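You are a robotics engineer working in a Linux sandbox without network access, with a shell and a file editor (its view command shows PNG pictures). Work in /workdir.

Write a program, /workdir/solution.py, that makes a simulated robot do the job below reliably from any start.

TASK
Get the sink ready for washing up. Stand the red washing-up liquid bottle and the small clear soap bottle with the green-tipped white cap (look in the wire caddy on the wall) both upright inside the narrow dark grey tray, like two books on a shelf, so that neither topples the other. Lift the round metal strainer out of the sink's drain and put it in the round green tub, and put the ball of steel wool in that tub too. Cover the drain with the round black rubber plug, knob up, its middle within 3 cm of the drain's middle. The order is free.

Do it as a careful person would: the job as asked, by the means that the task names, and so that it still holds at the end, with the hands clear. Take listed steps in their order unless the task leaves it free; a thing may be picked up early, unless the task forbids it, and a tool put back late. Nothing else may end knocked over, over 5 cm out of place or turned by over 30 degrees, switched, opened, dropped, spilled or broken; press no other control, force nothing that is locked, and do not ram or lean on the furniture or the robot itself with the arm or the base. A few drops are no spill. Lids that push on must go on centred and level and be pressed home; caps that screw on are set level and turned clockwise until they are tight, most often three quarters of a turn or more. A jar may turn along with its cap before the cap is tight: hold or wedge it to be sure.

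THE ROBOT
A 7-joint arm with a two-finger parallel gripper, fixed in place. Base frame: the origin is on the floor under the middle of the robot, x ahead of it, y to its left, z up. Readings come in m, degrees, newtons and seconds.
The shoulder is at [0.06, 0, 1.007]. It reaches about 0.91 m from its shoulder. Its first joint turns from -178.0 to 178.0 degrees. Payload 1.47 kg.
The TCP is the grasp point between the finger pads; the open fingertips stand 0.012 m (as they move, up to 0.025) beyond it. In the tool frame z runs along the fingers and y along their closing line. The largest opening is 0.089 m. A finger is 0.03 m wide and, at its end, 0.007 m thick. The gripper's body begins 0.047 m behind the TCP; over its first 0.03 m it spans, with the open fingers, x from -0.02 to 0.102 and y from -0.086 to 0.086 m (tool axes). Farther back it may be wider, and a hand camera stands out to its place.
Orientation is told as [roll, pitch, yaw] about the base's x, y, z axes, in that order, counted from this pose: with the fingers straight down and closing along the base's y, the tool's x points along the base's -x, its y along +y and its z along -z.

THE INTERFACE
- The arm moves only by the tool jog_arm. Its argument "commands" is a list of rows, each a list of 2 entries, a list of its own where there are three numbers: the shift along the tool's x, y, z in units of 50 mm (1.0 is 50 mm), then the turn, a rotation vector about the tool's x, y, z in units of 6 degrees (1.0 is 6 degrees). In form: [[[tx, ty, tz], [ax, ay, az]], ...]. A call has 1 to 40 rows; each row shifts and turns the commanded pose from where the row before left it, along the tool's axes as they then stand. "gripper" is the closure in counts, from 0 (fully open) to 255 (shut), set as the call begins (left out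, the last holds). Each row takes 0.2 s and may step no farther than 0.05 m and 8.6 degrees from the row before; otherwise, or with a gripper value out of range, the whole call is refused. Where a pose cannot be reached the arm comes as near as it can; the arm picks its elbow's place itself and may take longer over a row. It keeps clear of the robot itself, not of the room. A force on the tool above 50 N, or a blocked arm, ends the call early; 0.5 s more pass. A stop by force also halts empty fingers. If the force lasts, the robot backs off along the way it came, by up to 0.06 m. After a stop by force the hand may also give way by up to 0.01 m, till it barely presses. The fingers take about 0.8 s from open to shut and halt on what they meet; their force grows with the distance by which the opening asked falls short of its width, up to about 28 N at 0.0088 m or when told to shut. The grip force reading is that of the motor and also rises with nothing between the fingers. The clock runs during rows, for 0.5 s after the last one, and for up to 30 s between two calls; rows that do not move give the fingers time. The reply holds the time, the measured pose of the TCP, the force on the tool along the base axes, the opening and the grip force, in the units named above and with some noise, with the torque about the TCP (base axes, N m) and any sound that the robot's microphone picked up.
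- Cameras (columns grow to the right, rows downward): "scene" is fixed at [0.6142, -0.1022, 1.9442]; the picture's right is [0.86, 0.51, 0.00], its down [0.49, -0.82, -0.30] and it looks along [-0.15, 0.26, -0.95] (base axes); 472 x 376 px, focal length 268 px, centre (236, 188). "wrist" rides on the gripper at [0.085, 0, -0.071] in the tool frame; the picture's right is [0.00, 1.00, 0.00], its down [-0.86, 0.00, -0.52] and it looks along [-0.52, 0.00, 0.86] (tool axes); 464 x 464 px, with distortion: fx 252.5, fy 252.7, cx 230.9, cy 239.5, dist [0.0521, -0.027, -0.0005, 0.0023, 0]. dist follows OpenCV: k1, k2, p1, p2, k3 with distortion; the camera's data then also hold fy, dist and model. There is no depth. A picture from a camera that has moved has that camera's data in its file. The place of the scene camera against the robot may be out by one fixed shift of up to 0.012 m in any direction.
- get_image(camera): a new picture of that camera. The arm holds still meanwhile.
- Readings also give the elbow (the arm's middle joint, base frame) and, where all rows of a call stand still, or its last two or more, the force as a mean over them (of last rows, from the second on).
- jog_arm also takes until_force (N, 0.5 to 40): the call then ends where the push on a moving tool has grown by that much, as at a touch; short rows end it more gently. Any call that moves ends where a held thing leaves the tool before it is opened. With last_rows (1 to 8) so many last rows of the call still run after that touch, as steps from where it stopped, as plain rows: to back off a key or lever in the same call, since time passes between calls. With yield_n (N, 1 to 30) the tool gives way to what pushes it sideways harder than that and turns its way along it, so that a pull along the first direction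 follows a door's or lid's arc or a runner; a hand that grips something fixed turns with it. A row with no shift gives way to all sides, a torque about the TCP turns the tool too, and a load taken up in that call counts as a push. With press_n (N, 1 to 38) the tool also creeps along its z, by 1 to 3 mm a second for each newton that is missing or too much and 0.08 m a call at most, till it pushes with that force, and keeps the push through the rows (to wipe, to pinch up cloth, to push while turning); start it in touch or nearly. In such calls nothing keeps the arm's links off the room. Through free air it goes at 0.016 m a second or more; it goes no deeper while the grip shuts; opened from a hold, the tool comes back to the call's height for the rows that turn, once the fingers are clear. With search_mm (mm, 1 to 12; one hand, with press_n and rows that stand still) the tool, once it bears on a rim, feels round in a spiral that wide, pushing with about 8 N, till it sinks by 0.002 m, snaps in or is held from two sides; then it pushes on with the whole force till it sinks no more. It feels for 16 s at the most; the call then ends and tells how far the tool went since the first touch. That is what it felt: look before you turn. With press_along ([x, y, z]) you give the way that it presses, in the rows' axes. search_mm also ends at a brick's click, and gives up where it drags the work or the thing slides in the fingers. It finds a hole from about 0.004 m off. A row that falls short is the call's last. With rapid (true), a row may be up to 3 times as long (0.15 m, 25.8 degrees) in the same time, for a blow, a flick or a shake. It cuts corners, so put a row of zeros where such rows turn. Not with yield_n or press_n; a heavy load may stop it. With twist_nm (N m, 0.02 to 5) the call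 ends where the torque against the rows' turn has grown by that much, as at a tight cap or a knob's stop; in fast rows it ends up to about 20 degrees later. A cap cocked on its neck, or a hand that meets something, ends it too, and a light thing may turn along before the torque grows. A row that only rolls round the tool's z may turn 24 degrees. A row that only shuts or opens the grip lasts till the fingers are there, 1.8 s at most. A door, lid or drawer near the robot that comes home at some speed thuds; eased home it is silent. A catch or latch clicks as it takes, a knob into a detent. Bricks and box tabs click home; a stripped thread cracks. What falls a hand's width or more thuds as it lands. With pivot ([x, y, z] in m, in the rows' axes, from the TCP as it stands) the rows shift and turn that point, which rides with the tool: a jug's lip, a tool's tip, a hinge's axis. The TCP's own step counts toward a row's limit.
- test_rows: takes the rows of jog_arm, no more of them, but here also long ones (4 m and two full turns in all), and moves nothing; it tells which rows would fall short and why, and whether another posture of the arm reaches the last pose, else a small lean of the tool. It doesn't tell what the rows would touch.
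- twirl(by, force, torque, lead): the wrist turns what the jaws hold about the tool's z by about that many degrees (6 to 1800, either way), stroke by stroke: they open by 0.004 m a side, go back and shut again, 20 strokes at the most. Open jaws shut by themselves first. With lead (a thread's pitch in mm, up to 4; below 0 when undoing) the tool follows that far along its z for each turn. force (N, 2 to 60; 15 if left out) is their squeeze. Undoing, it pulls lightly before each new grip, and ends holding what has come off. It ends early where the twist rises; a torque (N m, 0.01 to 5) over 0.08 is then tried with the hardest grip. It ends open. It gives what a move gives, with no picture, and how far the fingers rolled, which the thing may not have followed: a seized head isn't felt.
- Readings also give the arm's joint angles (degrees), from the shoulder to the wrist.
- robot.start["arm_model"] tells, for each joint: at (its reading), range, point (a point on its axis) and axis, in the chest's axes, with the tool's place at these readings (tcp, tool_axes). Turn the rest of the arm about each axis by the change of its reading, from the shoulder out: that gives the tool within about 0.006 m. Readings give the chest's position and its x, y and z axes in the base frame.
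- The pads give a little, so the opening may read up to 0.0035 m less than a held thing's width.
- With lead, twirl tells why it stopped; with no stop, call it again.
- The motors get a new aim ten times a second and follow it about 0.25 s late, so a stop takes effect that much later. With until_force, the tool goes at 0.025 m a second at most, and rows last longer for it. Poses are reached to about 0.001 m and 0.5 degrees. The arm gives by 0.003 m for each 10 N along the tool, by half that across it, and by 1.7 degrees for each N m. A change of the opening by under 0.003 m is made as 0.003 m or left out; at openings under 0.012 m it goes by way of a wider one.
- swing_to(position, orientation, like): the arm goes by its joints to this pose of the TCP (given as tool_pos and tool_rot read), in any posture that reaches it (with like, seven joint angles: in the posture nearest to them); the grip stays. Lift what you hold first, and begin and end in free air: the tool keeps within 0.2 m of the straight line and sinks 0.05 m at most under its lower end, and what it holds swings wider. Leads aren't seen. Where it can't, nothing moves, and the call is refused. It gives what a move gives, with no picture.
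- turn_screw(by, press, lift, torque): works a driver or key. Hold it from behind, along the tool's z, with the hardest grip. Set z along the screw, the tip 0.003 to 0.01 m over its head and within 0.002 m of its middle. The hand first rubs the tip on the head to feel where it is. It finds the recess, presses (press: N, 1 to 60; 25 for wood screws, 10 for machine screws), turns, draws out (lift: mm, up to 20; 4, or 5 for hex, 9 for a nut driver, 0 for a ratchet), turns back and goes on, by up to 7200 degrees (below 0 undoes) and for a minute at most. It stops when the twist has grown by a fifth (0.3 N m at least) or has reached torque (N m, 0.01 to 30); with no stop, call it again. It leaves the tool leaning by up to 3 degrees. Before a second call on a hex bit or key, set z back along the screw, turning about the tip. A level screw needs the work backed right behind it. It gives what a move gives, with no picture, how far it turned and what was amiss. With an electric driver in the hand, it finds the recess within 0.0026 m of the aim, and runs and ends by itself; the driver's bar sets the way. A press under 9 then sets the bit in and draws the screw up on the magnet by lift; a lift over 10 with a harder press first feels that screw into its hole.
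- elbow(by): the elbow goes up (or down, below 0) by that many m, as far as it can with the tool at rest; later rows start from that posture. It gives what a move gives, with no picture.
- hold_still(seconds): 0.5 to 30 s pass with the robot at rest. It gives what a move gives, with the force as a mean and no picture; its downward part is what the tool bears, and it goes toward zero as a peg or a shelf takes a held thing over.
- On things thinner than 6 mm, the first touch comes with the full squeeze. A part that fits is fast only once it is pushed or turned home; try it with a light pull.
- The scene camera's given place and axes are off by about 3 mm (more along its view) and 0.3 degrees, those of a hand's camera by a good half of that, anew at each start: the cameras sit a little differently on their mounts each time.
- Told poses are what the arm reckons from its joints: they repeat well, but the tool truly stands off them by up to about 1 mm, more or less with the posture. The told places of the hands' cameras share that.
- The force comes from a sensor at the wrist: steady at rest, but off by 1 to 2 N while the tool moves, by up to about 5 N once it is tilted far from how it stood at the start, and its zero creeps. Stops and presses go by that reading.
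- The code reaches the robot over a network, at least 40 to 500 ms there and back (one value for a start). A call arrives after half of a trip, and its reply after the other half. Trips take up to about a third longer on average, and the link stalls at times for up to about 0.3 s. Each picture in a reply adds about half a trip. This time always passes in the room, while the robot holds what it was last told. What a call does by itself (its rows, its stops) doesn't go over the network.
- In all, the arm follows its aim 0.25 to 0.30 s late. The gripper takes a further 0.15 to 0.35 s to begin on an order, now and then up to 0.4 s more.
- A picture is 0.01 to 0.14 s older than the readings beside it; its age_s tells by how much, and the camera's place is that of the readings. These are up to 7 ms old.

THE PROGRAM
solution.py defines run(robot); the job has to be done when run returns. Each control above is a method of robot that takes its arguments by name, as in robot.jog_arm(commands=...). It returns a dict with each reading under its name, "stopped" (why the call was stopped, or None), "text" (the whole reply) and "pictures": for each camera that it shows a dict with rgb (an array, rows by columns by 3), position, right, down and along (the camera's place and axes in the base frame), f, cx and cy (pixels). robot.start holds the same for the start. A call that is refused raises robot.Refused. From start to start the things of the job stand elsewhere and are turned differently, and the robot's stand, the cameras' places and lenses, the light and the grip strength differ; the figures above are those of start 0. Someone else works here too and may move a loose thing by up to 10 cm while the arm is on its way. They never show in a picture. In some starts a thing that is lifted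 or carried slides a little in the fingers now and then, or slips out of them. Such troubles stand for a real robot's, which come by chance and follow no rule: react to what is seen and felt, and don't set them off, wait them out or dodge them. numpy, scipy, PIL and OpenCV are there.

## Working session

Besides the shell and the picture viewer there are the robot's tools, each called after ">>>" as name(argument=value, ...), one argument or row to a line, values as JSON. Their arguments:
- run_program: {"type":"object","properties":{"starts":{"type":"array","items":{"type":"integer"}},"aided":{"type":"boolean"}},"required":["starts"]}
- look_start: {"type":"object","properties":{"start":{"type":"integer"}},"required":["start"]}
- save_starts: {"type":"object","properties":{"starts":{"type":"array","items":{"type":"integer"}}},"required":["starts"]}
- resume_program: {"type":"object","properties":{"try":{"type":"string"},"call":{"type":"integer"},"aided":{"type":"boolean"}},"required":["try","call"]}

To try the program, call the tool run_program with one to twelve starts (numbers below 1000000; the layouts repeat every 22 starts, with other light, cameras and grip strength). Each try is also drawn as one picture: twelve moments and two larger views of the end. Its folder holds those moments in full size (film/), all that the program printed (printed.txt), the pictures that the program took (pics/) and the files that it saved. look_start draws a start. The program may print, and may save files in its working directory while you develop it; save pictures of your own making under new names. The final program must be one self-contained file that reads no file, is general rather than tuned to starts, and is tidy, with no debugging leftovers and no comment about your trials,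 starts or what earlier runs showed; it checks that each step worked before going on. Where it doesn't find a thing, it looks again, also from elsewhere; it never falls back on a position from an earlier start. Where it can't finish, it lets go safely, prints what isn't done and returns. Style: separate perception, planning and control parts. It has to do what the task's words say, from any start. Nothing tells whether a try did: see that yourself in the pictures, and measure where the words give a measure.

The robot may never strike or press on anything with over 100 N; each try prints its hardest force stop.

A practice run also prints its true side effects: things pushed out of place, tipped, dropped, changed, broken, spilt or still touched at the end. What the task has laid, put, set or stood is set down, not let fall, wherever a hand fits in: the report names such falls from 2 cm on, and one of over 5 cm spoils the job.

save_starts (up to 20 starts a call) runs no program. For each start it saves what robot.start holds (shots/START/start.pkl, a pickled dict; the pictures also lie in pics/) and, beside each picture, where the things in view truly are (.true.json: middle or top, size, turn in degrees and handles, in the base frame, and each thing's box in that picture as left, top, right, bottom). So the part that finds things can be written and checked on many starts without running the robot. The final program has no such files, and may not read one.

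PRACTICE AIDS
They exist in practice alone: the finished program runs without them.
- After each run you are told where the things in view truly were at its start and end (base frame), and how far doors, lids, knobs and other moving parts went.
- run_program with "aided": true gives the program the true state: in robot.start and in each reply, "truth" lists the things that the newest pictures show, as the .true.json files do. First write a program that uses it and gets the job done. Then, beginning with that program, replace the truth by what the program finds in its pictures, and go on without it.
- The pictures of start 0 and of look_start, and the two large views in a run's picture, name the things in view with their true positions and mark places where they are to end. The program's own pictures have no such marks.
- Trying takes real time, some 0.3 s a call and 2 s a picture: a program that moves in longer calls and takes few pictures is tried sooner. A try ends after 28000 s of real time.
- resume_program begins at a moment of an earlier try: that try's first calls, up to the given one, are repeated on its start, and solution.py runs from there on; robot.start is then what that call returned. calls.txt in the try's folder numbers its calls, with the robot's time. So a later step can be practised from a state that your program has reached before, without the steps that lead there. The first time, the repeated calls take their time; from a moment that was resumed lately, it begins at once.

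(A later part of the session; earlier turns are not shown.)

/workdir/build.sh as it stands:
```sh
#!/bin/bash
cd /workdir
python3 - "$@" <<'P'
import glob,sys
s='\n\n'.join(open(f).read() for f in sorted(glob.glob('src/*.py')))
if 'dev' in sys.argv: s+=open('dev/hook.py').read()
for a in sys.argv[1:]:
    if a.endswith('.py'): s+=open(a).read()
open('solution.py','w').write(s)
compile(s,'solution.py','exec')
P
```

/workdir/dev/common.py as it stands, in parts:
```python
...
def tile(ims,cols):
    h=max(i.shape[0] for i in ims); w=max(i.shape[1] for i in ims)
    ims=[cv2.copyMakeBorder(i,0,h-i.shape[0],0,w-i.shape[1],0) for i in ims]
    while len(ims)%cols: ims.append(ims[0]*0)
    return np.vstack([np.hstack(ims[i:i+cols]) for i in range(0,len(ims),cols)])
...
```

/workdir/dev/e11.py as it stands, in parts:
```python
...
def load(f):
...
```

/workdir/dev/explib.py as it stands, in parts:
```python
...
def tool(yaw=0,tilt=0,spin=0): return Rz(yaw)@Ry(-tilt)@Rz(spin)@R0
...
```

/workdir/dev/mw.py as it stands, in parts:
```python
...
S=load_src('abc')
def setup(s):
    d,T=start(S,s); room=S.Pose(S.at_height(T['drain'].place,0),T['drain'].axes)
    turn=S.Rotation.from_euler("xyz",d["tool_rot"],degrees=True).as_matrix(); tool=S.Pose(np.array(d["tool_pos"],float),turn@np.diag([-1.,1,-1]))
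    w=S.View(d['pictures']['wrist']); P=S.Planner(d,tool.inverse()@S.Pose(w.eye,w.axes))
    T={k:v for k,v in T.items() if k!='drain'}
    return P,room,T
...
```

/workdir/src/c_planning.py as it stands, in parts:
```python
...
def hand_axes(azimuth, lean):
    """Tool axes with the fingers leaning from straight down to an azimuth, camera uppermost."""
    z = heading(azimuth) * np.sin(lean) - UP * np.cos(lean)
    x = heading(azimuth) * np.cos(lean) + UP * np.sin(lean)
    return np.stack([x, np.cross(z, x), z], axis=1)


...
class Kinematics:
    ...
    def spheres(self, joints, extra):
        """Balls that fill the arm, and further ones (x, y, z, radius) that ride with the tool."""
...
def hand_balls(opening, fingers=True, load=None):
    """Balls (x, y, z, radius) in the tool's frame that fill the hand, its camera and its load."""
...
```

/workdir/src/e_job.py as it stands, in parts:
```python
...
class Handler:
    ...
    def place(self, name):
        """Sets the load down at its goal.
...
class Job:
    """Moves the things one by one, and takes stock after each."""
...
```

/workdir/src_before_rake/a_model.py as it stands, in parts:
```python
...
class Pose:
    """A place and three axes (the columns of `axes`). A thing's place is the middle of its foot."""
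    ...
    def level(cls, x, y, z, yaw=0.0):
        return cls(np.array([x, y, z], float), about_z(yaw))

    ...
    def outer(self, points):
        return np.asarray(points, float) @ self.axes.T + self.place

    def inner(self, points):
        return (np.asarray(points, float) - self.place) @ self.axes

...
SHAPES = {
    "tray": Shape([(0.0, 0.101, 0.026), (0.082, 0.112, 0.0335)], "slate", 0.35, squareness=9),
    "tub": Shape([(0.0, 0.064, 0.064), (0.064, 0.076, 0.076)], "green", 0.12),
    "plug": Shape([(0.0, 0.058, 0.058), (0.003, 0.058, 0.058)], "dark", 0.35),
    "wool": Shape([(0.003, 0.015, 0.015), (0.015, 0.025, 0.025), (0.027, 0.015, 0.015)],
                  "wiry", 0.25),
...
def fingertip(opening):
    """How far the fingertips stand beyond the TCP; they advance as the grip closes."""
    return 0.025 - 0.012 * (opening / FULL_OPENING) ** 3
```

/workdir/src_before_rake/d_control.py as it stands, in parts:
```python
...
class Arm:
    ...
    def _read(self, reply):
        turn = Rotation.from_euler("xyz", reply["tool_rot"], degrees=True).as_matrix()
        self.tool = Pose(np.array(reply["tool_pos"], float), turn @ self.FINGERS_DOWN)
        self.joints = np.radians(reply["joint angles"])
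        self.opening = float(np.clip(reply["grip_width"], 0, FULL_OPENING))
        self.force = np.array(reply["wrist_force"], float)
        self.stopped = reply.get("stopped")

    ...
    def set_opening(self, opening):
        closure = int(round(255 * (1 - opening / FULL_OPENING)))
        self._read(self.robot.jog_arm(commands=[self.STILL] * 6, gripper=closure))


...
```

```bash
cd /workdir; cat dev/x_tight.py; cat dev/hook.py; cat dev/pv.py; cat dev/mw.py; cat dev/mw3.py; ls dev
```

```text
# ---- experiment: first push the wool into a tight spot, then do the wool step
import os as _os, re as _re
_START=int(_re.search(r'start(\d+)',_os.getcwd()).group(1))
_TARGET={7:(0.03,-0.629),0:(-0.026,-0.745),2:(-0.02,-0.593),5:(-0.025,-0.764),11:(0.032,-0.643),15:(0.001,-0.595),21:(0.025,-0.612),17:(-0.122,-0.634),6:(-0.027,-0.746),9:(0.027,-0.701),13:(-0.064,-0.785),16:(-0.008,-0.742)}[_START%22]
_wk=Job.work
def _work(self):
    self.scout.find_kitchen(); self.scout.survey()
    arm,scene,pilot,P=self.arm,self.scene,self.handler.pilot,self.planner
    target=scene.room.outer([*_TARGET,COUNTER_Z])
    for _ in range(3):
        if 'wool' in scene.lost: self.scout.search('wool')
        wool=scene.things['wool']; shift=target-wool.place
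        if np.linalg.norm(shift)<0.008: break
        O=Obstacles(scene.room,{**scene.things,'wool':Pose(target)})
        tools,costs=P.touchings(O); tools=[t.shifted(-shift) for t in tools]
        c=np.maximum(costs,P.touch_strain(tools,(*np.linspace(0,shift,5),DRAW_RISE*UP),O.without('wool')))
        if not np.isfinite(c.min()): _log('SETUP impossible'); break
        self.handler.draw_out(tools[np.argmin(c)],shift)
    _log('SETUP done',scene.room.inner(scene.things['wool'].place).round(3),_TARGET)
    while self.due():
        self.scout.survey(); self.attempt('wool')
Job.work=_work
Job.STEPS={'wool':'wool'}; Job.MOST_TRIES=3
_sl=Arm.slide
def _slide(self,goal,step=0.02,touch=None):
    r=_sl(self,goal,step,touch)
    if self.opening<0.003 and not self.load and (touch==8.0 or (step==0.0015 and touch is None)): _log('  SLIDE',r,self.tool.place,self.force)
    return r
Arm.slide=_slide


# ---- development hook (not part of the final program)
import pickle as _pickle, time as _time, traceback as _tb
_NAMES={'washing-up liquid bottle':'red','dish soap bottle':'soap','drain strainer':'strainer','small plastic tub':'tub','steel scourer':'wool','sink plug':'plug','storage tray':'tray','plug hole':'drain'}
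_D=dict(n=0,truth={},t=0,shots=[],job=None)
_F=open('log.txt','w')
def _log(*a): print('%6.1f'%_D['t'],*a,flush=True,file=_F)
def _truth(r):
    for t in r.get('truth') or []:
        n=_NAMES.get(t['name'])
        if n:
            old=_D['truth'].get(n); held=_D.setdefault('held',set()); c=np.array(t.get('centre',t.get('top')))
            job=_D['job']
            if job and job.arm.load: held.add(job.arm.load.name)
            was=n in held
            if was and not (job.arm.load and job.arm.load.name==n): held.discard(n); _log('   REST',n,t.get('centre'),'tilt',t.get('tilt'))
            if old is not None and job and not was and np.linalg.norm(c-np.array(old.get('centre',old.get('top'))))>0.004: _log('   TRUTH',n,old.get('centre'),'->',t.get('centre'),'yaw',old.get('yaw'),t.get('yaw'),'tilt',t.get('tilt'))
            _D['truth'][n]=t
def _err(n,pose):
    t=_D['truth'].get(n)
    if not t: return ''
    c=np.array(t.get('centre',t.get('top'))); h=t['size'][2]/2 if len(t['size'])>2 else 0
    e=(pose.outer([0,0,h])-c)*1000
    return 'err %.1f %.1f %.1f'%tuple(e)+(' yaw %.1f'%np.degrees(wrap(pose.yaw-np.radians(t['yaw']+(90 if n=='drain' else 0)),np.pi)) if n in('red','soap','tray','drain') else '')+(' truetilt %s'%t['tilt'] if t.get('tilt') else '')
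class _Robot:
    def __init__(s,r): s.r=r; s.start=r.start; s.Refused=r.Refused; _truth(r.start)
    def __getattr__(s,k):
        f=getattr(s.r,k)
        def call(**kw):
            try: r=f(**kw)
            except s.Refused as e: _log('   REFUSED',k,str(e)[:160]); raise
            _D['t']=r.get('time',_D['t']); _truth(r)
            if k=='get_image':
                job=_D['job']; _D['n']+=1
                tag='/'.join(f.name for f in _tb.extract_stack()[:-1] if not f.name.startswith(('_','<')) and f.name not in('run','look','call','main','work','attempt','look_at'))
                _pickle.dump(dict(picture=r['pictures'][kw['camera']],truth=r.get('truth'),tag=tag,tool=(job.arm.tool.place,job.arm.tool.axes),opening=job.arm.opening,room=job.scene.room and (job.scene.room.place,job.scene.room.axes),
                    load=job.arm.load and (job.arm.load.name,job.arm.load.pose.place,job.arm.load.pose.axes),things={k:(p.place,p.axes) for k,p in job.scene.things.items()}),open('v%03d.pkl'%_D['n'],'wb'))
                _log('  pic',_D['n'],tag)
            elif r.get('stopped') or kw.get('gripper')==255 or 'sound' in r and r['sound']: _log('  ',k,r.get('tool_pos'),'w',r.get('grip_width'),'F',r.get('wrist_force'),r.get('sound',''),(r.get('stopped') or '').replace('the force on the tool changed by as much as was asked; the commanded pose now lies on the row','TOUCH')[:28 if 'as was asked' in (r.get('stopped') or '') else 250])
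            return r
        return call
def _wrap(cls,name,after):
    f=getattr(cls,name)
    def _g(self,*a,**k):
        t0=_time.process_time()
        try: r=f(self,*a,**k)
        except Setback as e: _log('SETBACK in',name,e); raise
        after(self,r,a,_time.process_time()-t0); return r
    setattr(cls,name,_g)
_ft=find_thing
def find_thing(view,name,room,rectangle,z,*a):
    s=_ft(view,name,room,rectangle,z,*a)
    _log('    find',name,'%.2f'%(rectangle[1]-rectangle[0]),'none' if s is None else 'sup %.2f vis %.2f %s'%(s.support,s.visible,_err(name,s.pose))+(' LIES' if s.pose.lies else ''))
    return s
_tc=tub_contents
def tub_contents(*a):
    r=_tc(*a); _log('    find tub contents %.3f'%r[1]); return r
_wrap(Scout,'find_kitchen',lambda j,r,a,t:_log('room',_err('drain',j.scene.room.shifted(DRAIN_Z*UP))))
_wrap(Scout,'measure_soap',lambda j,r,a,t:_log('soap',r,_err('soap',j.scene.things['soap']),'tilt %.0f'%np.degrees(j.scene.things['soap'].tilt)))
_wrap(Planner,'sequence',lambda j,r,a,t:_log('order',*r[0],r[1],'cpu %.1f'%t))
_wrap(Handler,'close_in',lambda j,r,a,t:_log('grasp',a[0],'az %.0f lean %.0f'%(np.degrees(facing(r[1].axes)-j.scene.room.yaw),np.degrees(np.arccos(-r[1].axes[2,2]))),_err(a[0],j.scene.things[a[0]])))
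_wrap(Handler,'pick',lambda j,r,a,t:_log('picked',a[0],'cpu %.1f'%t))
_wrap(Handler,'place',lambda j,r,a,t:_log('placed',a[0],'cpu %.1f'%t))
_wrap(Handler,'line_up',lambda j,r,a,t:_log('lined',a[0],'az %.0f lean %.0f'%(np.degrees(facing(r[1].axes)-j.scene.room.yaw),np.degrees(np.arccos(-r[1].axes[2,2]))),'held',_err(a[0],j.arm.tool@j.arm.load.pose),'tilt %.1f'%np.degrees((j.arm.tool@j.arm.load.pose).tilt)))
_wrap(Handler,'lower',lambda j,r,a,t:_log('lowered',r<0.035,'%.1f mm'%(1000*r)))
_wrap(Scout,'search',lambda j,r,a,t:_log('searched',a[0]))
_wrap(Scout,'inspect',lambda j,r,a,t:_log('inspected, lost:',j.scene.lost))
_wrap(Pilot,'look_at',lambda j,r,a,t:None)
_wrap(Handler,'placing',lambda j,r,a,t:r[0].rise<0.045 and _log('ASIDE',j.scene.room.inner(r[0].pose.place).round(3),'lies',r[0].pose.lies,'az %.0f lean %.0f'%(np.degrees(facing(r[1].axes)-j.scene.room.yaw),np.degrees(np.arccos(-r[1].axes[2,2])))))
def run(robot):
    job=Job(_Robot(robot)); _D['job']=job
    try: job.run()
    except Exception: _log('EXC',_tb.format_exc()[-700:]); print('EXC',_tb.format_exc()[-120:])
    _log('END cpu %.0f'%_time.process_time(),'undone',job.undone(),dict(job.tries))

_ts=slanting_soap
def slanting_soap(v,p):
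    s=_ts(v,p); _log('    turned sup %.2f vis %.2f'%(s.support,s.visible))
    return s
_wrap(Handler,'draw_out',lambda j,r,a,t:_log('DRAWN az %.0f lean %.0f'%(np.degrees(facing(a[0].axes)-j.scene.room.yaw),np.degrees(np.arccos(-a[0].axes[2,2]))),'shift',(a[1]@j.scene.room.axes).round(3),'now',j.scene.room.inner(j.scene.things['wool'].place).round(3)))
import sys; sys.path.insert(0,'/workdir/dev')
from common import *
d='/workdir/runs/'+sys.argv[1]+'/pics/'
ims=[]
for n in sys.argv[4].split(','):
    f=glob.glob(d+'%03d_*.png'%int(n))[0]; im=cv2.imread(f); s=float(sys.argv[3]); im=cv2.resize(im,None,fx=s,fy=s,interpolation=cv2.INTER_AREA)
    cv2.putText(im,n,(4,16),0,0.6,(0,255,255),2); ims.append(im)
cv2.imwrite('/workdir/view/a.png',tile(ims,int(sys.argv[2])))
import sys; sys.path.insert(0,'/workdir/dev')
from common import *
from multiprocessing import Pool
S=load_src('abc')
def setup(s):
    d,T=start(S,s); room=S.Pose(S.at_height(T['drain'].place,0),T['drain'].axes)
    turn=S.Rotation.from_euler("xyz",d["tool_rot"],degrees=True).as_matrix(); tool=S.Pose(np.array(d["tool_pos"],float),turn@np.diag([-1.,1,-1]))
    w=S.View(d['pictures']['wrist']); P=S.Planner(d,tool.inverse()@S.Pose(w.eye,w.axes))
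    T={k:v for k,v in T.items() if k!='drain'}
    return P,room,T
def job(s):
    P,room,T=setup(s); rng=np.random.default_rng(s); out=[]
    done=dict(T); done['soap']=S.goals_for('soap',done,room,1)[0].pose; done['red']=S.goals_for('red',done,room,1)[0].pose
    free=S.Obstacles(room,T).without('wool')
    while len(out)<int(sys.argv[1]):
        p=T['wool'].place+rng.uniform(0.05,0.1)*S.heading(rng.uniform(0,6.283))
        if free.distance(p[None]+0.015*S.UP,counter=False)[0]<0.032: continue
        ok=0
        for k,things in enumerate((T,done)):
            things=dict(things,wool=S.Pose(p))
            c,a=P.transfer('wool',S.goals_for('wool',things,room,1),S.Obstacles(room,things))
            if a: ok=k+1; break
        out.append((s,*room.inner(p)[:2],ok,S.apart(p,[0.06,0]),c))
    return out
if __name__=='__main__':
    with Pool(2) as Q: R=np.array(sum(Q.map(job,range(22)),[]))
    np.save('/workdir/dev/mw.npy',R); print(len(R),np.bincount(R[:,3].astype(int)))
    for r in R[R[:,3]==0]: print(r[:5].round(3),'col %.3f'%S.apart(r[1:3],S.COLANDER))
import sys; sys.path.insert(0,'/workdir/dev')
from mw import *
R=np.load('/workdir/dev/mw2.npy')
def job(s):
    P,room,T=setup(s); out=[]
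    rows=[r for r in R if r[0]==s and r[5]>5.5]
    for p in [T['wool'].place]+[np.array([r[1],r[2],0.82]) for r in rows]:
        things=dict(T,wool=S.Pose(p)); goals=S.goals_for('wool',things,room,1); O=S.Obstacles(room,things)
        t0=time.process_time(); c0=P.transfer('wool',goals,O)[0]; d=P.drawing(goals,O); t=time.process_time()-t0
        c1=ct=lean=np.nan
        if d:
            c1=P.transfer('wool',goals,S.Obstacles(room,dict(T,wool=S.Pose(p+d[1]))))[0]; lean=np.degrees(np.arccos(-d[0].axes[2,2]))
        ct=P.touchings(O)[1][0]
        out.append((s,len(out)>0,*room.inner(p)[:2],c0,ct,c1,np.linalg.norm(d[1]) if d else 0,lean,t))
    return out
if __name__=='__main__':
    with Pool(2) as Q: X=np.array(sum(Q.map(job,range(22),1),[]))
    np.save('/workdir/dev/mw3.npy',X)
    print('home',X[X[:,1]==0][:,4].round(1),'drawn',(X[X[:,1]==0][:,7]>0).sum())
    M=X[X[:,1]==1]; print(len(M),'inf',np.isinf(M[:,4]).sum(),'solved',(np.isinf(M[:,4])&np.isfinite(M[:,6])).sum(),'cpu',M[:,-1].mean(),M[:,-1].max())
    for r in M:
        if np.isinf(r[4]) and not np.isfinite(r[6]): print(r.round(3))
    print('after',np.sort(M[:,6]).round(1)); print('finite',M[np.isfinite(M[:,4])][:,[4,6]].round(1).tolist()); print('leans',np.sort(M[:,8]).round())
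cam.py
common.py
dbg1.py
drop_plan.txt
e1.py
e10.py
e11.py
e12.py
e13.py
e14.pkl
e14.py
e15.py
e16.py
e17.pkl
e17.py
e18.py
e19.py
e2.py
e3.py
e4.py
e5.py
e6.py
e7.py
e8.py
e9.py
explib.py
hook.py
kin.py
lu.py
mc.py
mc2.py
mc3.py
mc4.py
mont.py
mp.py
mv.py
mv2.py
mw.npy
mw.py
mw2.npy
mw2.py
mw3.npy
mw3.py
pp.py
pv.py
sum.sh
t1.py
t10.py
t2.py
t3.py
t4.py
t5.py
t6.py
t7.py
t8.py
t9.py
tab.py
tab2.py
x_drop.py
x_knack.py
x_rake.py
x_soap.py
x_tight.py
```

```bash
cd /workdir; for r in 027_start0 028_start0; do echo == $r; grep -v "find\|pic " runs/$r/log.txt | cut -c1-200 | head -50; done
```

```text
== 027_start0
   7.6 room err -3.6 1.6 0.0 yaw 0.1
  17.8    jog_arm [0.5758, -0.042, 1.1287] w 0.0 F [0.0, 0.1, -0.1]  
  24.6    jog_arm [0.8044, -0.0342, 0.8795] w 0.0 F [0.0, -0.8, 1.3]  stopped in row 12: TOUCH's l
  31.3    TRUTH wool [0.82, -0.042, 0.835] -> [0.828, -0.046, 0.835] yaw -45.0 -50.0 tilt 0
  31.3    TRUTH tray [0.649, 0.053, 0.861] -> [0.683, 0.018, 0.861] yaw -58.0 -64.0 tilt 0
  37.3 searched wool
  37.3 DRAWN az -71 lean 43 shift [ 0.023 -0.089  0.   ] now [-0.043 -0.668  0.82 ]
  40.3    jog_arm [0.8115, -0.0788, 1.0011] w 0.0 F [-0.2, 0.1, -0.4]  
  47.9    TRUTH tray [0.683, 0.018, 0.861] -> [0.678, 0.015, 0.861] yaw -64.0 -65.0 tilt 0
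  47.9    jog_arm [0.8161, -0.0359, 0.8771] w 0.0 F [0.2, 0.5, 0.6]  stopped in row 14: TOUCH's l
  50.9    TRUTH wool [0.828, -0.046, 0.835] -> [0.844, -0.054, 0.835] yaw -50.0 -50.0 tilt 0
  50.9    jog_arm [0.8315, -0.0434, 0.877] w 0.0 F [-0.2, 0.0, 1.5]  stopped in row 6: TOUCH's li
  57.6 searched wool
  57.6 DRAWN az -81 lean 50 shift [ 0.017 -0.077  0.   ] now [-0.038 -0.685  0.82 ]
  60.8    jog_arm [0.7595, -0.0469, 1.0011] w 0.0 F [0.1, 0.2, -0.2]  
  68.3    jog_arm [0.831, -0.0433, 0.8771] w 0.0 F [0.3, -0.1, 0.3]  stopped in row 14: TOUCH's l
  73.5    TRUTH wool [0.844, -0.054, 0.835] -> [0.894, -0.084, 0.835] yaw -50.0 -49.0 tilt 0
  73.5    jog_arm [0.881, -0.0751, 0.8766] w 0.0 F [0.5, 0.0, 1.0]  stopped in row 16: TOUCH's l
  80.1 searched wool
  80.1 DRAWN az -81 lean 50 shift [ 0.012 -0.06   0.   ] now [-0.026 -0.74   0.82 ]
  80.1 SETUP done [-0.026 -0.74   0.82 ] (-0.026, -0.745)
  95.0    jog_arm [0.5753, -0.042, 1.128] w 0.0 F [0.2, 0.1, -0.4]  
 104.5    jog_arm [0.8778, -0.0676, 0.8742] w 0.0 F [0.1, 0.2, 0.3]  stopped in row 14: TOUCH's l
 111.9    TRUTH wool [0.894, -0.084, 0.835] -> [0.888, -0.064, 0.841] yaw -49.0 -23.0 tilt 60
 120.2 searched wool
 120.2 DRAWN az -91 lean 64 shift [0.029 0.106 0.   ] now [-0.014 -0.728  0.82 ]
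 128.5 grasp wool az -80 lean 55 err 3.7 -3.5 -6.0 truetilt 60
 135.4    jog_arm [0.8869, -0.0633, 0.8483] w 0.0436 F [0.0, 0.1, -0.2]  
 138.4 picked wool cpu 9.0
 143.4 lined wool az -59 lean 17 held err -0.1 -0.3 -7.9 truetilt 33 tilt 37.8
 150.9 lowered True -3.3 mm
 153.3    REST wool [0.805, -0.194, 0.842] tilt 12
 155.7 placed wool cpu 0.5
 155.7 END cpu 15 undone [] {'wool': 1}
== 028_start0
   6.9 room err -2.9 1.6 0.0 yaw 0.1
  16.8    jog_arm [0.5762, -0.0426, 1.1281] w 0.0 F [-0.2, -0.4, 0.2]  
  23.6    jog_arm [0.8048, -0.0352, 0.8791] w 0.0 F [-0.3, -0.3, 1.2]  stopped in row 13: TOUCH's l
  24.8   SLIDE True [ 0.8047 -0.035   0.8784] [ 0.3 -0.7  4.2]
  27.9    TRUTH wool [0.82, -0.042, 0.835] -> [0.845, -0.056, 0.835] yaw -45.0 -45.0 tilt 0
  27.9    TRUTH tray [0.648, 0.053, 0.861] -> [0.676, 0.033, 0.866] yaw -58.0 -61.0 tilt 11
  27.9    jog_arm [0.8411, -0.0564, 0.8776] w 0.0 F [0.0, -0.2, 3.0]  stopped in row 13: TOUCH's l
  27.9   SLIDE False [ 0.8411 -0.0564  0.8776] [ 0.  -0.2  3. ]
  29.3    TRUTH tray [0.676, 0.033, 0.866] -> [0.671, 0.03, 0.861] yaw -61.0 -58.0 tilt 0
  33.9 searched wool
  33.9 DRAWN az -71 lean 43 shift [ 0.023 -0.089  0.   ] now [-0.04  -0.687  0.82 ]
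  37.0    jog_arm [0.768, -0.0551, 1.0013] w 0.0 F [0.0, 0.2, -0.4]  
  44.5    jog_arm [0.8321, -0.0468, 0.877] w 0.0 F [-0.1, 0.1, 0.7]  stopped in row 14: TOUCH's l
  45.6   SLIDE True [ 0.8319 -0.0463  0.877 ] [-1.  -0.3  4.1]
  49.4    TRUTH wool [0.845, -0.055, 0.835] -> [0.894, -0.084, 0.835] yaw -45.0 -44.0 tilt 0
  49.4   SLIDE True [ 0.8826 -0.0768  0.8769] [-1.5  0.9  4.6]
  56.0 searched wool
  56.0 DRAWN az -81 lean 50 shift [ 0.014 -0.058  0.   ] now [-0.027 -0.741  0.82 ]
  56.0 SETUP done [-0.027 -0.741  0.82 ] (-0.026, -0.745)
  70.1    jog_arm [0.5759, -0.0421, 1.1286] w 0.0 F [-0.1, 0.1, 0.0]  
  78.3    jog_arm [0.8811, -0.0788, 0.8778] w 0.0 F [0.5, -0.1, 0.1]  stopped in row 13: TOUCH's l
  79.5   SLIDE True [ 0.8814 -0.0789  0.8777] [-0.9  0.1  3.3]
  83.9    TRUTH wool [0.894, -0.084, 0.835] -> [0.901, -0.082, 0.835] yaw -44.0 -37.0 tilt 0
  83.9    TRUTH tray [0.671, 0.03, 0.861] -> [0.665, 0.028, 0.861] yaw -58.0 -61.0 tilt 0
  83.9   SLIDE True [ 0.8206 -0.0354  0.8745] [ 0.   0.1 -0.1]
  89.9 searched wool
  89.9 DRAWN az -71 lean 43 shift [-0.012  0.074  0.   ] now [-0.02  -0.741  0.82 ]
 100.1    jog_arm [0.7469, -0.0359, 1.0009] w 0.0 F [0.2, 0.1, 0.3]  
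 107.0    jog_arm [0.8832, -0.0733, 0.8768] w 0.0 F [0.3, -0.1, 0.3]  stopped in row 14: TOUCH's l
 108.2   SLIDE True [ 0.8833 -0.0733  0.8767] [-1.   0.1  3.5]
 112.5    TRUTH wool [0.901, -0.082, 0.835] -> [0.881, -0.075, 0.841] yaw -37.0 -60.0 tilt 60
 112.5    TRUTH tray [0.665, 0.028, 0.861] -> [0.66, 0.026, 0.861] yaw -61.0 -63.0 tilt 0
 112.5   SLIDE True [ 0.8212 -0.0291  0.874 ] [ 0.2 -0.2  0.2]
 118.5 searched wool
 118.5 DRAWN az -71 lean 50 shift [-0.012  0.074  0.   ] now [-0.028 -0.73   0.82 ]
 127.0 grasp wool az -91 lean 55 err 5.0 -3.6 -6.0 truetilt 60
 133.9    jog_arm [0.8824, -0.0757, 0.8486] w 0.0454 F [0.0, -0.2, -0.4]  
 136.9 picked wool cpu 15.6
 142.1 lined wool az -59 lean 17 held err 1.1 0.9 -7.7 truetilt 29 tilt 37.8
 149.5 lowered True -4.4 mm
 151.9    REST wool [0.808, -0.186, 0.844] tilt 25
 154.1    TRUTH wool [0.808, -0.186, 0.844] -> [0.812, -0.182, 0.839] yaw -20.0 -19.0 tilt 0
 154.1 placed wool cpu 0.5
 154.1 END cpu 20 undone [] {'wool': 1}
```

```bash
cd /workdir; ls runs/028_start0 runs/028_start0/film; cat dev/common.py; cat runs/028_start0/calls.txt | cut -c1-160 | head -60
```

```text
runs/028_start0:
calls.txt
film
film.png
log.txt
pics
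printed.txt
solution.py
v001.pkl
v002.pkl
v003.pkl
v004.pkl
v005.pkl
v006.pkl
v007.pkl
v008.pkl
v009.pkl
v010.pkl
v011.pkl
v012.pkl
v013.pkl

runs/028_start0/film:
00_0s.png
01_6s.png
02_19s.png
03_32s.png
04_44s.png
05_56s.png
06_75s.png
07_90s.png
08_107s.png
09_122s.png
10_137s.png
11_154s.png
import sys,glob,pickle,json,time
import numpy as np, cv2
np.set_printoptions(suppress=True,precision=4,linewidth=160)
def load_src(parts='abcde'):
    import types
    m=types.ModuleType('sol'); sys.modules['sol']=m
    for f in sorted(glob.glob('/workdir/src/*.py')):
        if f.split('/')[-1][0] in parts: exec(compile(open(f).read(),f,'exec'),m.__dict__)
    return m
NAMES={'washing-up liquid bottle':'red','dish soap bottle':'soap','drain strainer':'strainer','small plastic tub':'tub','steel scourer':'wool','sink plug':'plug','door tray':'tray','plug hole':'drain'}
def truth_of(S,things):
    out={}
    for t in things:
        if t['name'] in NAMES:
            n=NAMES[t['name']]; c=t.get('centre',t.get('top')); z=t['foot_top_z'][0] if 'foot_top_z' in t else (0.82 if n=='tray' else 0)
            out[n]=S.Pose.level(c[0],c[1],z,np.radians(t['yaw']+(90 if n=='drain' else 0)))
    return out
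def start(S,s):
    d=pickle.load(open(f'/workdir/shots/{s}/start.pkl','rb'))
    return d,truth_of(S,json.load(open(f'/workdir/shots/{s}/pics/000_scene.true.json'))['things'])
def tile(ims,cols):
    h=max(i.shape[0] for i in ims); w=max(i.shape[1] for i in ims)
    ims=[cv2.copyMakeBorder(i,0,h-i.shape[0],0,w-i.shape[1],0) for i in ims]
    while len(ims)%cols: ims.append(ims[0]*0)
    return np.vstack([np.hstack(ims[i:i+cols]) for i in range(0,len(ims),cols)])
def shot(S,run,n):
    d=glob.glob('/workdir/runs/%s*'%run)[0]
    r=pickle.load(open(f'{d}/v{n:03d}.pkl','rb')) if isinstance(n,int) else pickle.load(open(n,'rb'))
    return unpack(S,r)
def unpack(S,r):
    r['tool']=S.Pose(*r['tool']); r['room']=r['room'] and S.Pose(*r['room']); r['things']={k:S.Pose(*p) for k,p in r['things'].items()}
    r['load']=r['load'] and S.Load(r['load'][0],S.Pose(*r['load'][1:3]),None)
    v=S.View(r['picture'])
    if 'dist' in r['picture']: v.hide_hand(r['tool'],r['opening'])
    r['view']=v
    r['T']=truth_of(S,r['truth'] or [])
    return r
def corpus(S,pattern='0*',tags=None):
    for f in sorted(glob.glob('/workdir/runs/%s/v*.pkl'%pattern)):
        r=pickle.load(open(f,'rb'))
        if not r['truth'] or 'dist' not in r['picture'] or (tags and not any(t in r['tag'] for t in tags)): continue
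        r=unpack(S,r); r['id']=f.split('/')[-2].replace('_start','_')+':'+f[-7:-4]
        if r['load']:
            for sh in (S.SHAPES[r['load'].name],S.CAPS.get(r['load'].name)):
                if sh: r['view'].hide((r['tool']@r['load'].pose).outer(sh.points),margin=8)
        r['tilt']={NAMES[t['name']]:t.get('tilt',0) for t in r['truth'] if t['name'] in NAMES}
        yield r
1 0.0 s get_image
2 5.8 s swing_to
3 6.9 s swing_to
4 7.0 s get_image
5 8.8 s jog_arm
6 9.9 s swing_to
7 12.7 s swing_to
8 12.7 s get_image
9 16.8 s jog_arm
10 18.6 s swing_to
11 20.4 s jog_arm
12 23.6 s jog_arm
13 24.8 s jog_arm
14 27.9 s jog_arm
15 29.3 s jog_arm
16 32.1 s jog_arm
17 33.9 s swing_to
18 33.9 s get_image
19 37.0 s jog_arm
20 39.4 s swing_to
21 41.2 s jog_arm
22 44.5 s jog_arm
23 45.6 s jog_arm
24 49.4 s jog_arm
25 50.8 s jog_arm
26 53.6 s jog_arm
27 56.0 s swing_to
28 56.0 s get_image
29 57.9 s jog_arm
30 59.9 s swing_to
31 59.9 s get_image
32 70.1 s jog_arm
33 72.0 s swing_to
34 73.3 s swing_to
35 75.1 s jog_arm
36 78.3 s jog_arm
37 79.5 s jog_arm
38 83.9 s jog_arm
39 85.3 s jog_arm
40 88.1 s jog_arm
41 89.9 s swing_to
42 90.0 s get_image
43 100.1 s jog_arm
44 101.9 s swing_to
45 103.7 s jog_arm
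46 107.0 s jog_arm
47 108.2 s jog_arm
48 112.5 s jog_arm
49 113.9 s jog_arm
50 116.5 s jog_arm
51 118.5 s swing_to
52 118.6 s get_image
53 121.5 s jog_arm
54 123.9 s swing_to
55 124.0 s get_image
56 124.8 s jog_arm
57 127.0 s jog_arm
58 127.1 s get_image
59 129.1 s jog_arm
60 131.5 s jog_arm
```

```bash
cd /workdir; cat > dev/h1.py <<'E'
import sys; sys.path.insert(0,'/workdir/dev')
from mw import *
P,room,T=setup(0)
print(P.arm.tool.inner(P.arm.points))
r=pickle.load(open('/workdir/runs/028_start0/v003.pkl','rb'))
for t in r['truth']:
    if 'tray' in t['name']: print(t)
def rim(x,y,yaw,tool):
    tray=S.Pose.level(x,y,0.82,np.radians(yaw)); pts=tool.inner(tray.outer(S.SHAPES['tray'].rings[-1]))
    k=np.argsort(-pts[:,0])[:16]; print(pts[np.sort(k)].round(3))
rim(0.648,0.053,-58,S.Pose(np.array([0.8047,-0.035,0.8784]),S.hand_axes(room.yaw-71*S.DEG,43*S.DEG)))
print(np.degrees(room.yaw))
rim(0.683,0.018,-64,S.Pose(np.array([0.8161,-0.0359,0.8771]),S.hand_axes(room.yaw-81*S.DEG,50*S.DEG)))
print(S.fingertip(0))
E
python3 dev/h1.py
```

```text
[[ 0.3707  0.0907  0.1925]
 [ 0.3707  0.0907  0.1925]
 [ 0.2924  0.2804 -0.0165]
 [ 0.2629  0.2434 -0.0392]
 [ 0.0484  0.0587 -0.2468]
 [ 0.0484  0.0587 -0.2468]
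 [ 0.      0.0001 -0.1498]]
{'name': 'door tray', 'top': [0.648, 0.053, 0.824], 'size': [0.155, 0.046], 'yaw': -58.0}
{'name': 'storage tray', 'centre': [0.648, 0.053, 0.861], 'size': [0.224, 0.067, 0.082], 'yaw': -58.0, 'tilt': 0, 'foot_top_z': [0.82, 0.902]}
[[-0.046  0.049 -0.075]
 [-0.044  0.045 -0.073]
 [-0.042  0.041 -0.072]
 [-0.04   0.037 -0.07 ]
 [-0.038  0.033 -0.068]
 [-0.036  0.027 -0.066]
 [-0.039  0.018 -0.068]
 [-0.049  0.007 -0.078]
 [-0.062 -0.005 -0.09 ]
 [-0.073 -0.014 -0.101]
 [-0.063  0.071 -0.091]
 [-0.056  0.07  -0.085]
 [-0.053  0.065 -0.082]
 [-0.051  0.061 -0.08 ]
 [-0.049  0.057 -0.078]
 [-0.047  0.053 -0.076]]
45.0
[[-0.007  0.087 -0.047]
 [-0.006  0.083 -0.045]
 [-0.004  0.079 -0.044]
 [-0.003  0.075 -0.042]
 [-0.001  0.07  -0.04 ]
 [ 0.     0.064 -0.039]
 [-0.002  0.056 -0.041]
 [-0.012  0.045 -0.053]
 [-0.024  0.035 -0.067]
 [-0.032  0.104 -0.077]
 [-0.021  0.111 -0.064]
 [-0.015  0.109 -0.057]
 [-0.013  0.104 -0.054]
 [-0.011  0.099 -0.052]
 [-0.01   0.095 -0.05 ]
 [-0.008  0.091 -0.049]]
0.025
```

```bash
cd /workdir; cat > dev/x_sil.py <<'E'


def _work(self):
    arm,P=self.arm,self.planner
    arm.set_opening(0.0)
    for k,(ax,op) in enumerate([(np.array([[0,1,0],[0,0,1],[1,0,0.]]).T,0.0),(np.array([[0,0,1],[0,-1,0],[1,0,0.]]).T,0.0),(np.array([[0,0,-1],[0,1,0],[1,0,0.]]).T,0.0)]):
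        pose=Pose(np.array([0.68,-0.02,1.6]),ax)
        ang=Rotation.from_matrix(pose.axes@arm.FINGERS_DOWN).as_euler("xyz",degrees=True)
        try: arm._read(arm.robot.swing_to(position=pose.place.tolist(),orientation=ang.tolist()))
        except Exception as e: print('ref',e); continue
        arm.robot.hold_still(seconds=0.5)
        r=arm.robot.r.get_image(camera='scene'); arm._read(r)
        _pickle.dump(dict(picture=r['pictures']['scene'],tool=(arm.tool.place,arm.tool.axes),joints=arm.joints),open('s%d.pkl'%k,'wb'))
Job.work=_work
Job.STEPS={}
E
./build.sh dev dev/x_sil.py
```

```text
(no output)
```

>>> run_program(
  starts=[0],
  aided=true,
)

```text
start 0: the program ran to its end; ended at 9 s after 4 calls; force stops 0; side effects: none; picture: runs/029_start0/film.png
truly, at the start (base frame, m): washing-up liquid bottle middle [0.597, -0.158, 0.921], turned 51.0 degrees; door tray top [0.648, 0.053, 0.824], turned -58.0 degrees; dish soap bottle middle [0.497, 0.647, 0.995], turned -84.0 degrees; drain strainer middle [0.389, 0.456, 0.629], turned -45.0 degrees; small plastic tub middle [0.772, -0.182, 0.852], turned -46.0 degrees; steel scourer middle [0.82, -0.042, 0.835], turned -45.0 degrees; sink plug middle [0.514, -0.056, 0.835], turned -74.0 degrees; plug hole top [0.389, 0.456, 0.654], turned -45.0 degrees; cap of the red washing-up liquid bottle middle [0.597, -0.158, 1.018], turned 51.0 degrees; storage tray middle [0.648, 0.053, 0.861], turned -58.0 degrees
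truly, at the end (base frame, m): washing-up liquid bottle middle [0.597, -0.158, 0.921], turned 51.0 degrees; door tray top [0.648, 0.053, 0.824], turned -58.0 degrees; dish soap bottle middle [0.497, 0.647, 0.995], turned -84.0 degrees; drain strainer middle [0.389, 0.456, 0.629], turned -45.0 degrees; small plastic tub middle [0.772, -0.182, 0.852], turned -46.0 degrees; steel scourer middle [0.82, -0.042, 0.835], turned -45.0 degrees; sink plug middle [0.514, -0.056, 0.835], turned -74.0 degrees; plug hole top [0.389, 0.456, 0.654], turned -45.0 degrees
EXC ply["tool_rot"], degrees=True).as_matrix()
                                      ~~~~~^^^^^^^^^^^^
KeyError: 'tool_rot'
```

```bash
cd /workdir; sed -i "s/r=arm.robot.r.get_image(camera='scene'); arm._read(r)/r=arm.robot.r.get_image(camera='scene')/; s/arm.robot.hold_still(seconds=0.5)/arm._read(arm.robot.hold_still(seconds=0.5))/" dev/x_sil.py; ./build.sh dev dev/x_sil.py
```

```text
(no output)
```

>>> run_program(
  starts=[0],
  aided=true,
)

```text
start 0: the program ran to its end; ended at 18 s after 10 calls; force stops 0; side effects: none; picture: runs/030_start0/film.png
truly, at the start (base frame, m): washing-up liquid bottle middle [0.597, -0.158, 0.921], turned 51.0 degrees; door tray top [0.648, 0.053, 0.824], turned -58.0 degrees; dish soap bottle middle [0.497, 0.647, 0.995], turned -84.0 degrees; drain strainer middle [0.389, 0.456, 0.629], turned -45.0 degrees; small plastic tub middle [0.772, -0.182, 0.852], turned -46.0 degrees; steel scourer middle [0.82, -0.042, 0.835], turned -45.0 degrees; sink plug middle [0.514, -0.056, 0.835], turned -74.0 degrees; plug hole top [0.389, 0.456, 0.654], turned -45.0 degrees; cap of the red washing-up liquid bottle middle [0.597, -0.158, 1.018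], turned 51.0 degrees; storage tray middle [0.648, 0.053, 0.861], turned -58.0 degrees
truly, at the end (base frame, m): washing-up liquid bottle middle [0.597, -0.158, 0.921], turned 51.0 degrees; dish soap bottle middle [0.497, 0.647, 0.995], turned -84.0 degrees; drain strainer middle [0.389, 0.456, 0.629], turned -45.0 degrees; small plastic tub middle [0.772, -0.182, 0.852], turned -46.0 degrees; steel scourer middle [0.82, -0.042, 0.835], turned -45.0 degrees; sink plug middle [0.514, -0.056, 0.835], turned -74.0 degrees; plug hole top [0.389, 0.456, 0.654], turned -45.0 degrees
solution.py:1991: UserWarning: Gimbal lock detected. Setting third angle to zero since it is not possible to uniquely determine all angles.
  try: job.run()
```

```bash
cd /workdir; cat > dev/h2.py <<'E'
import sys; sys.path.insert(0,'/workdir/dev')
from mw import *
P,room,T=setup(0)
ims=[]
for f in sorted(glob.glob('/workdir/runs/030_start0/s*.pkl')):
    r=pickle.load(open(f,'rb')); p=r['picture']; tool=S.Pose(*r['tool'])
    ax=np.array([p['right'],p['down'],p['along']]).T; eye=np.array(p['position'])
    def proj(x):
        c=(np.atleast_2d(x)-eye)@ax; return np.c_[c[:,0]/c[:,2]*p['f']+p['cx'],c[:,1]/c[:,2]*p['f']+p['cy']],c[:,2]
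    k=3; im=cv2.resize(p['rgb'][...,::-1],None,fx=k,fy=k,interpolation=cv2.INTER_CUBIC)
    im=(255*(im/255.)**0.6).astype(np.uint8)
    c,rad=P.arm.spheres(r['joints'][None],S.hand_balls(0.0))
    uv,d=proj(c[0])
    for (u,v),dd,rr in zip(uv,d,rad): cv2.circle(im,(int(u*k+1),int(v*k+1)),int(rr/dd*p['f']*k),(0,255,255),1)
    u,v=(proj(tool.outer([0,0,-0.1]))[0][0]*k).astype(int)
    ims.append(cv2.getRectSubPix(im,(700,560),(float(u),float(v))))
cv2.imwrite('/workdir/view/a.png',tile(ims,2))
E
python3 dev/h2.py
```

```text
(no output)
```

View /workdir/view/a.png

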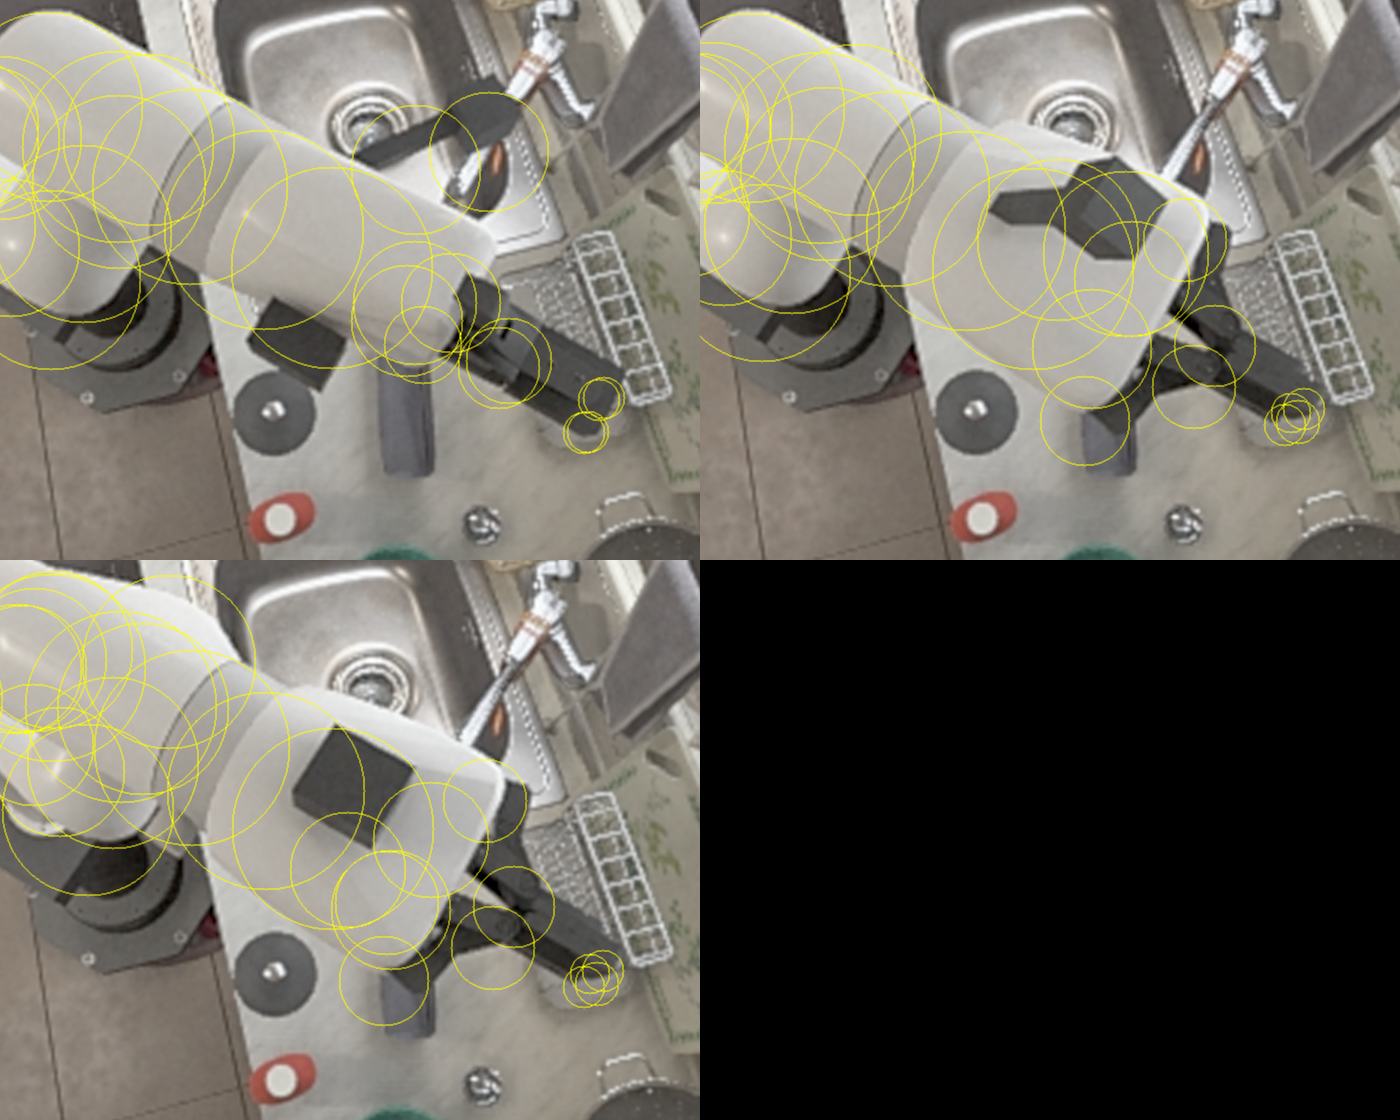

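```bash
cd /workdir; cat > dev/h3.py <<'E'
import sys; sys.path.insert(0,'/workdir/dev')
from mw import *
P,room,T=setup(0)
ims=[]
fs=sorted(glob.glob('/workdir/runs/%s_start0/s*.pkl'%sys.argv[1]))
for spec in sys.argv[2:]:
    i,axis,off,op=spec.split(','); r=pickle.load(open(fs[int(i)],'rb')); p=r['picture']; tool=S.Pose(*r['tool']); axis=int(axis); off=float(off)
    ax=np.array([p['right'],p['down'],p['along']]).T; eye=np.array(p['position'])
    k=2.5
    zs=np.arange(-230,40,1/k)/1000; ws=np.arange(110,-110,-1/k)/1000
    G=np.zeros((len(ws),len(zs),3)); G[...,2]=zs; G[...,axis]=ws[:,None]; G[...,1-axis]=off
    c=(tool.outer(G)-eye)@ax
    im=cv2.remap(p['rgb'][...,::-1].copy(),(c[...,0]/c[...,2]*p['f']+p['cx']-.5).astype('f4'),(c[...,1]/c[...,2]*p['f']+p['cy']-.5).astype('f4'),cv2.INTER_CUBIC)
    im=(255*(im/255.)**0.6).astype(np.uint8)
    for z in range(-220,40,20): u=int((z+230)*k); cv2.line(im,(u,0),(u,im.shape[0]),(255,200,0),1) if z%100==0 else cv2.line(im,(u,0),(u,12),(255,0,0),1); cv2.putText(im,str(z),(u-14,24),0,0.35,(255,0,0),1)
    for w in range(-100,110,20): v=int((110-w)*k); cv2.line(im,(0,v),(im.shape[1] if w==0 else 12,v),(255,200,0),1); cv2.putText(im,str(w),(14,v+4),0,0.35,(255,0,0),1)
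    cs,rad=P.arm.spheres(r['joints'][None],S.hand_balls(float(op)))
    for b,rr in zip(tool.inner(cs[0]),rad): cv2.circle(im,(int((b[2]*1000+230)*k),int((110-b[axis]*1000)*k)),int(rr*1000*k),(0,255,255),1)
    print(i,tool.inner(eye).round(3))
    ims.append(im)
cv2.imwrite('/workdir/view/a.png',tile(ims,2))
E
python3 dev/h3.py 030 0,0,0,0 2,1,-0.05,0 1,1,0,0 2,1,0,0
```

```text
0 [-0.081  0.344 -0.066]
2 [-0.345 -0.082 -0.065]
1 [ 0.344  0.082 -0.066]
2 [-0.345 -0.082 -0.065]
```

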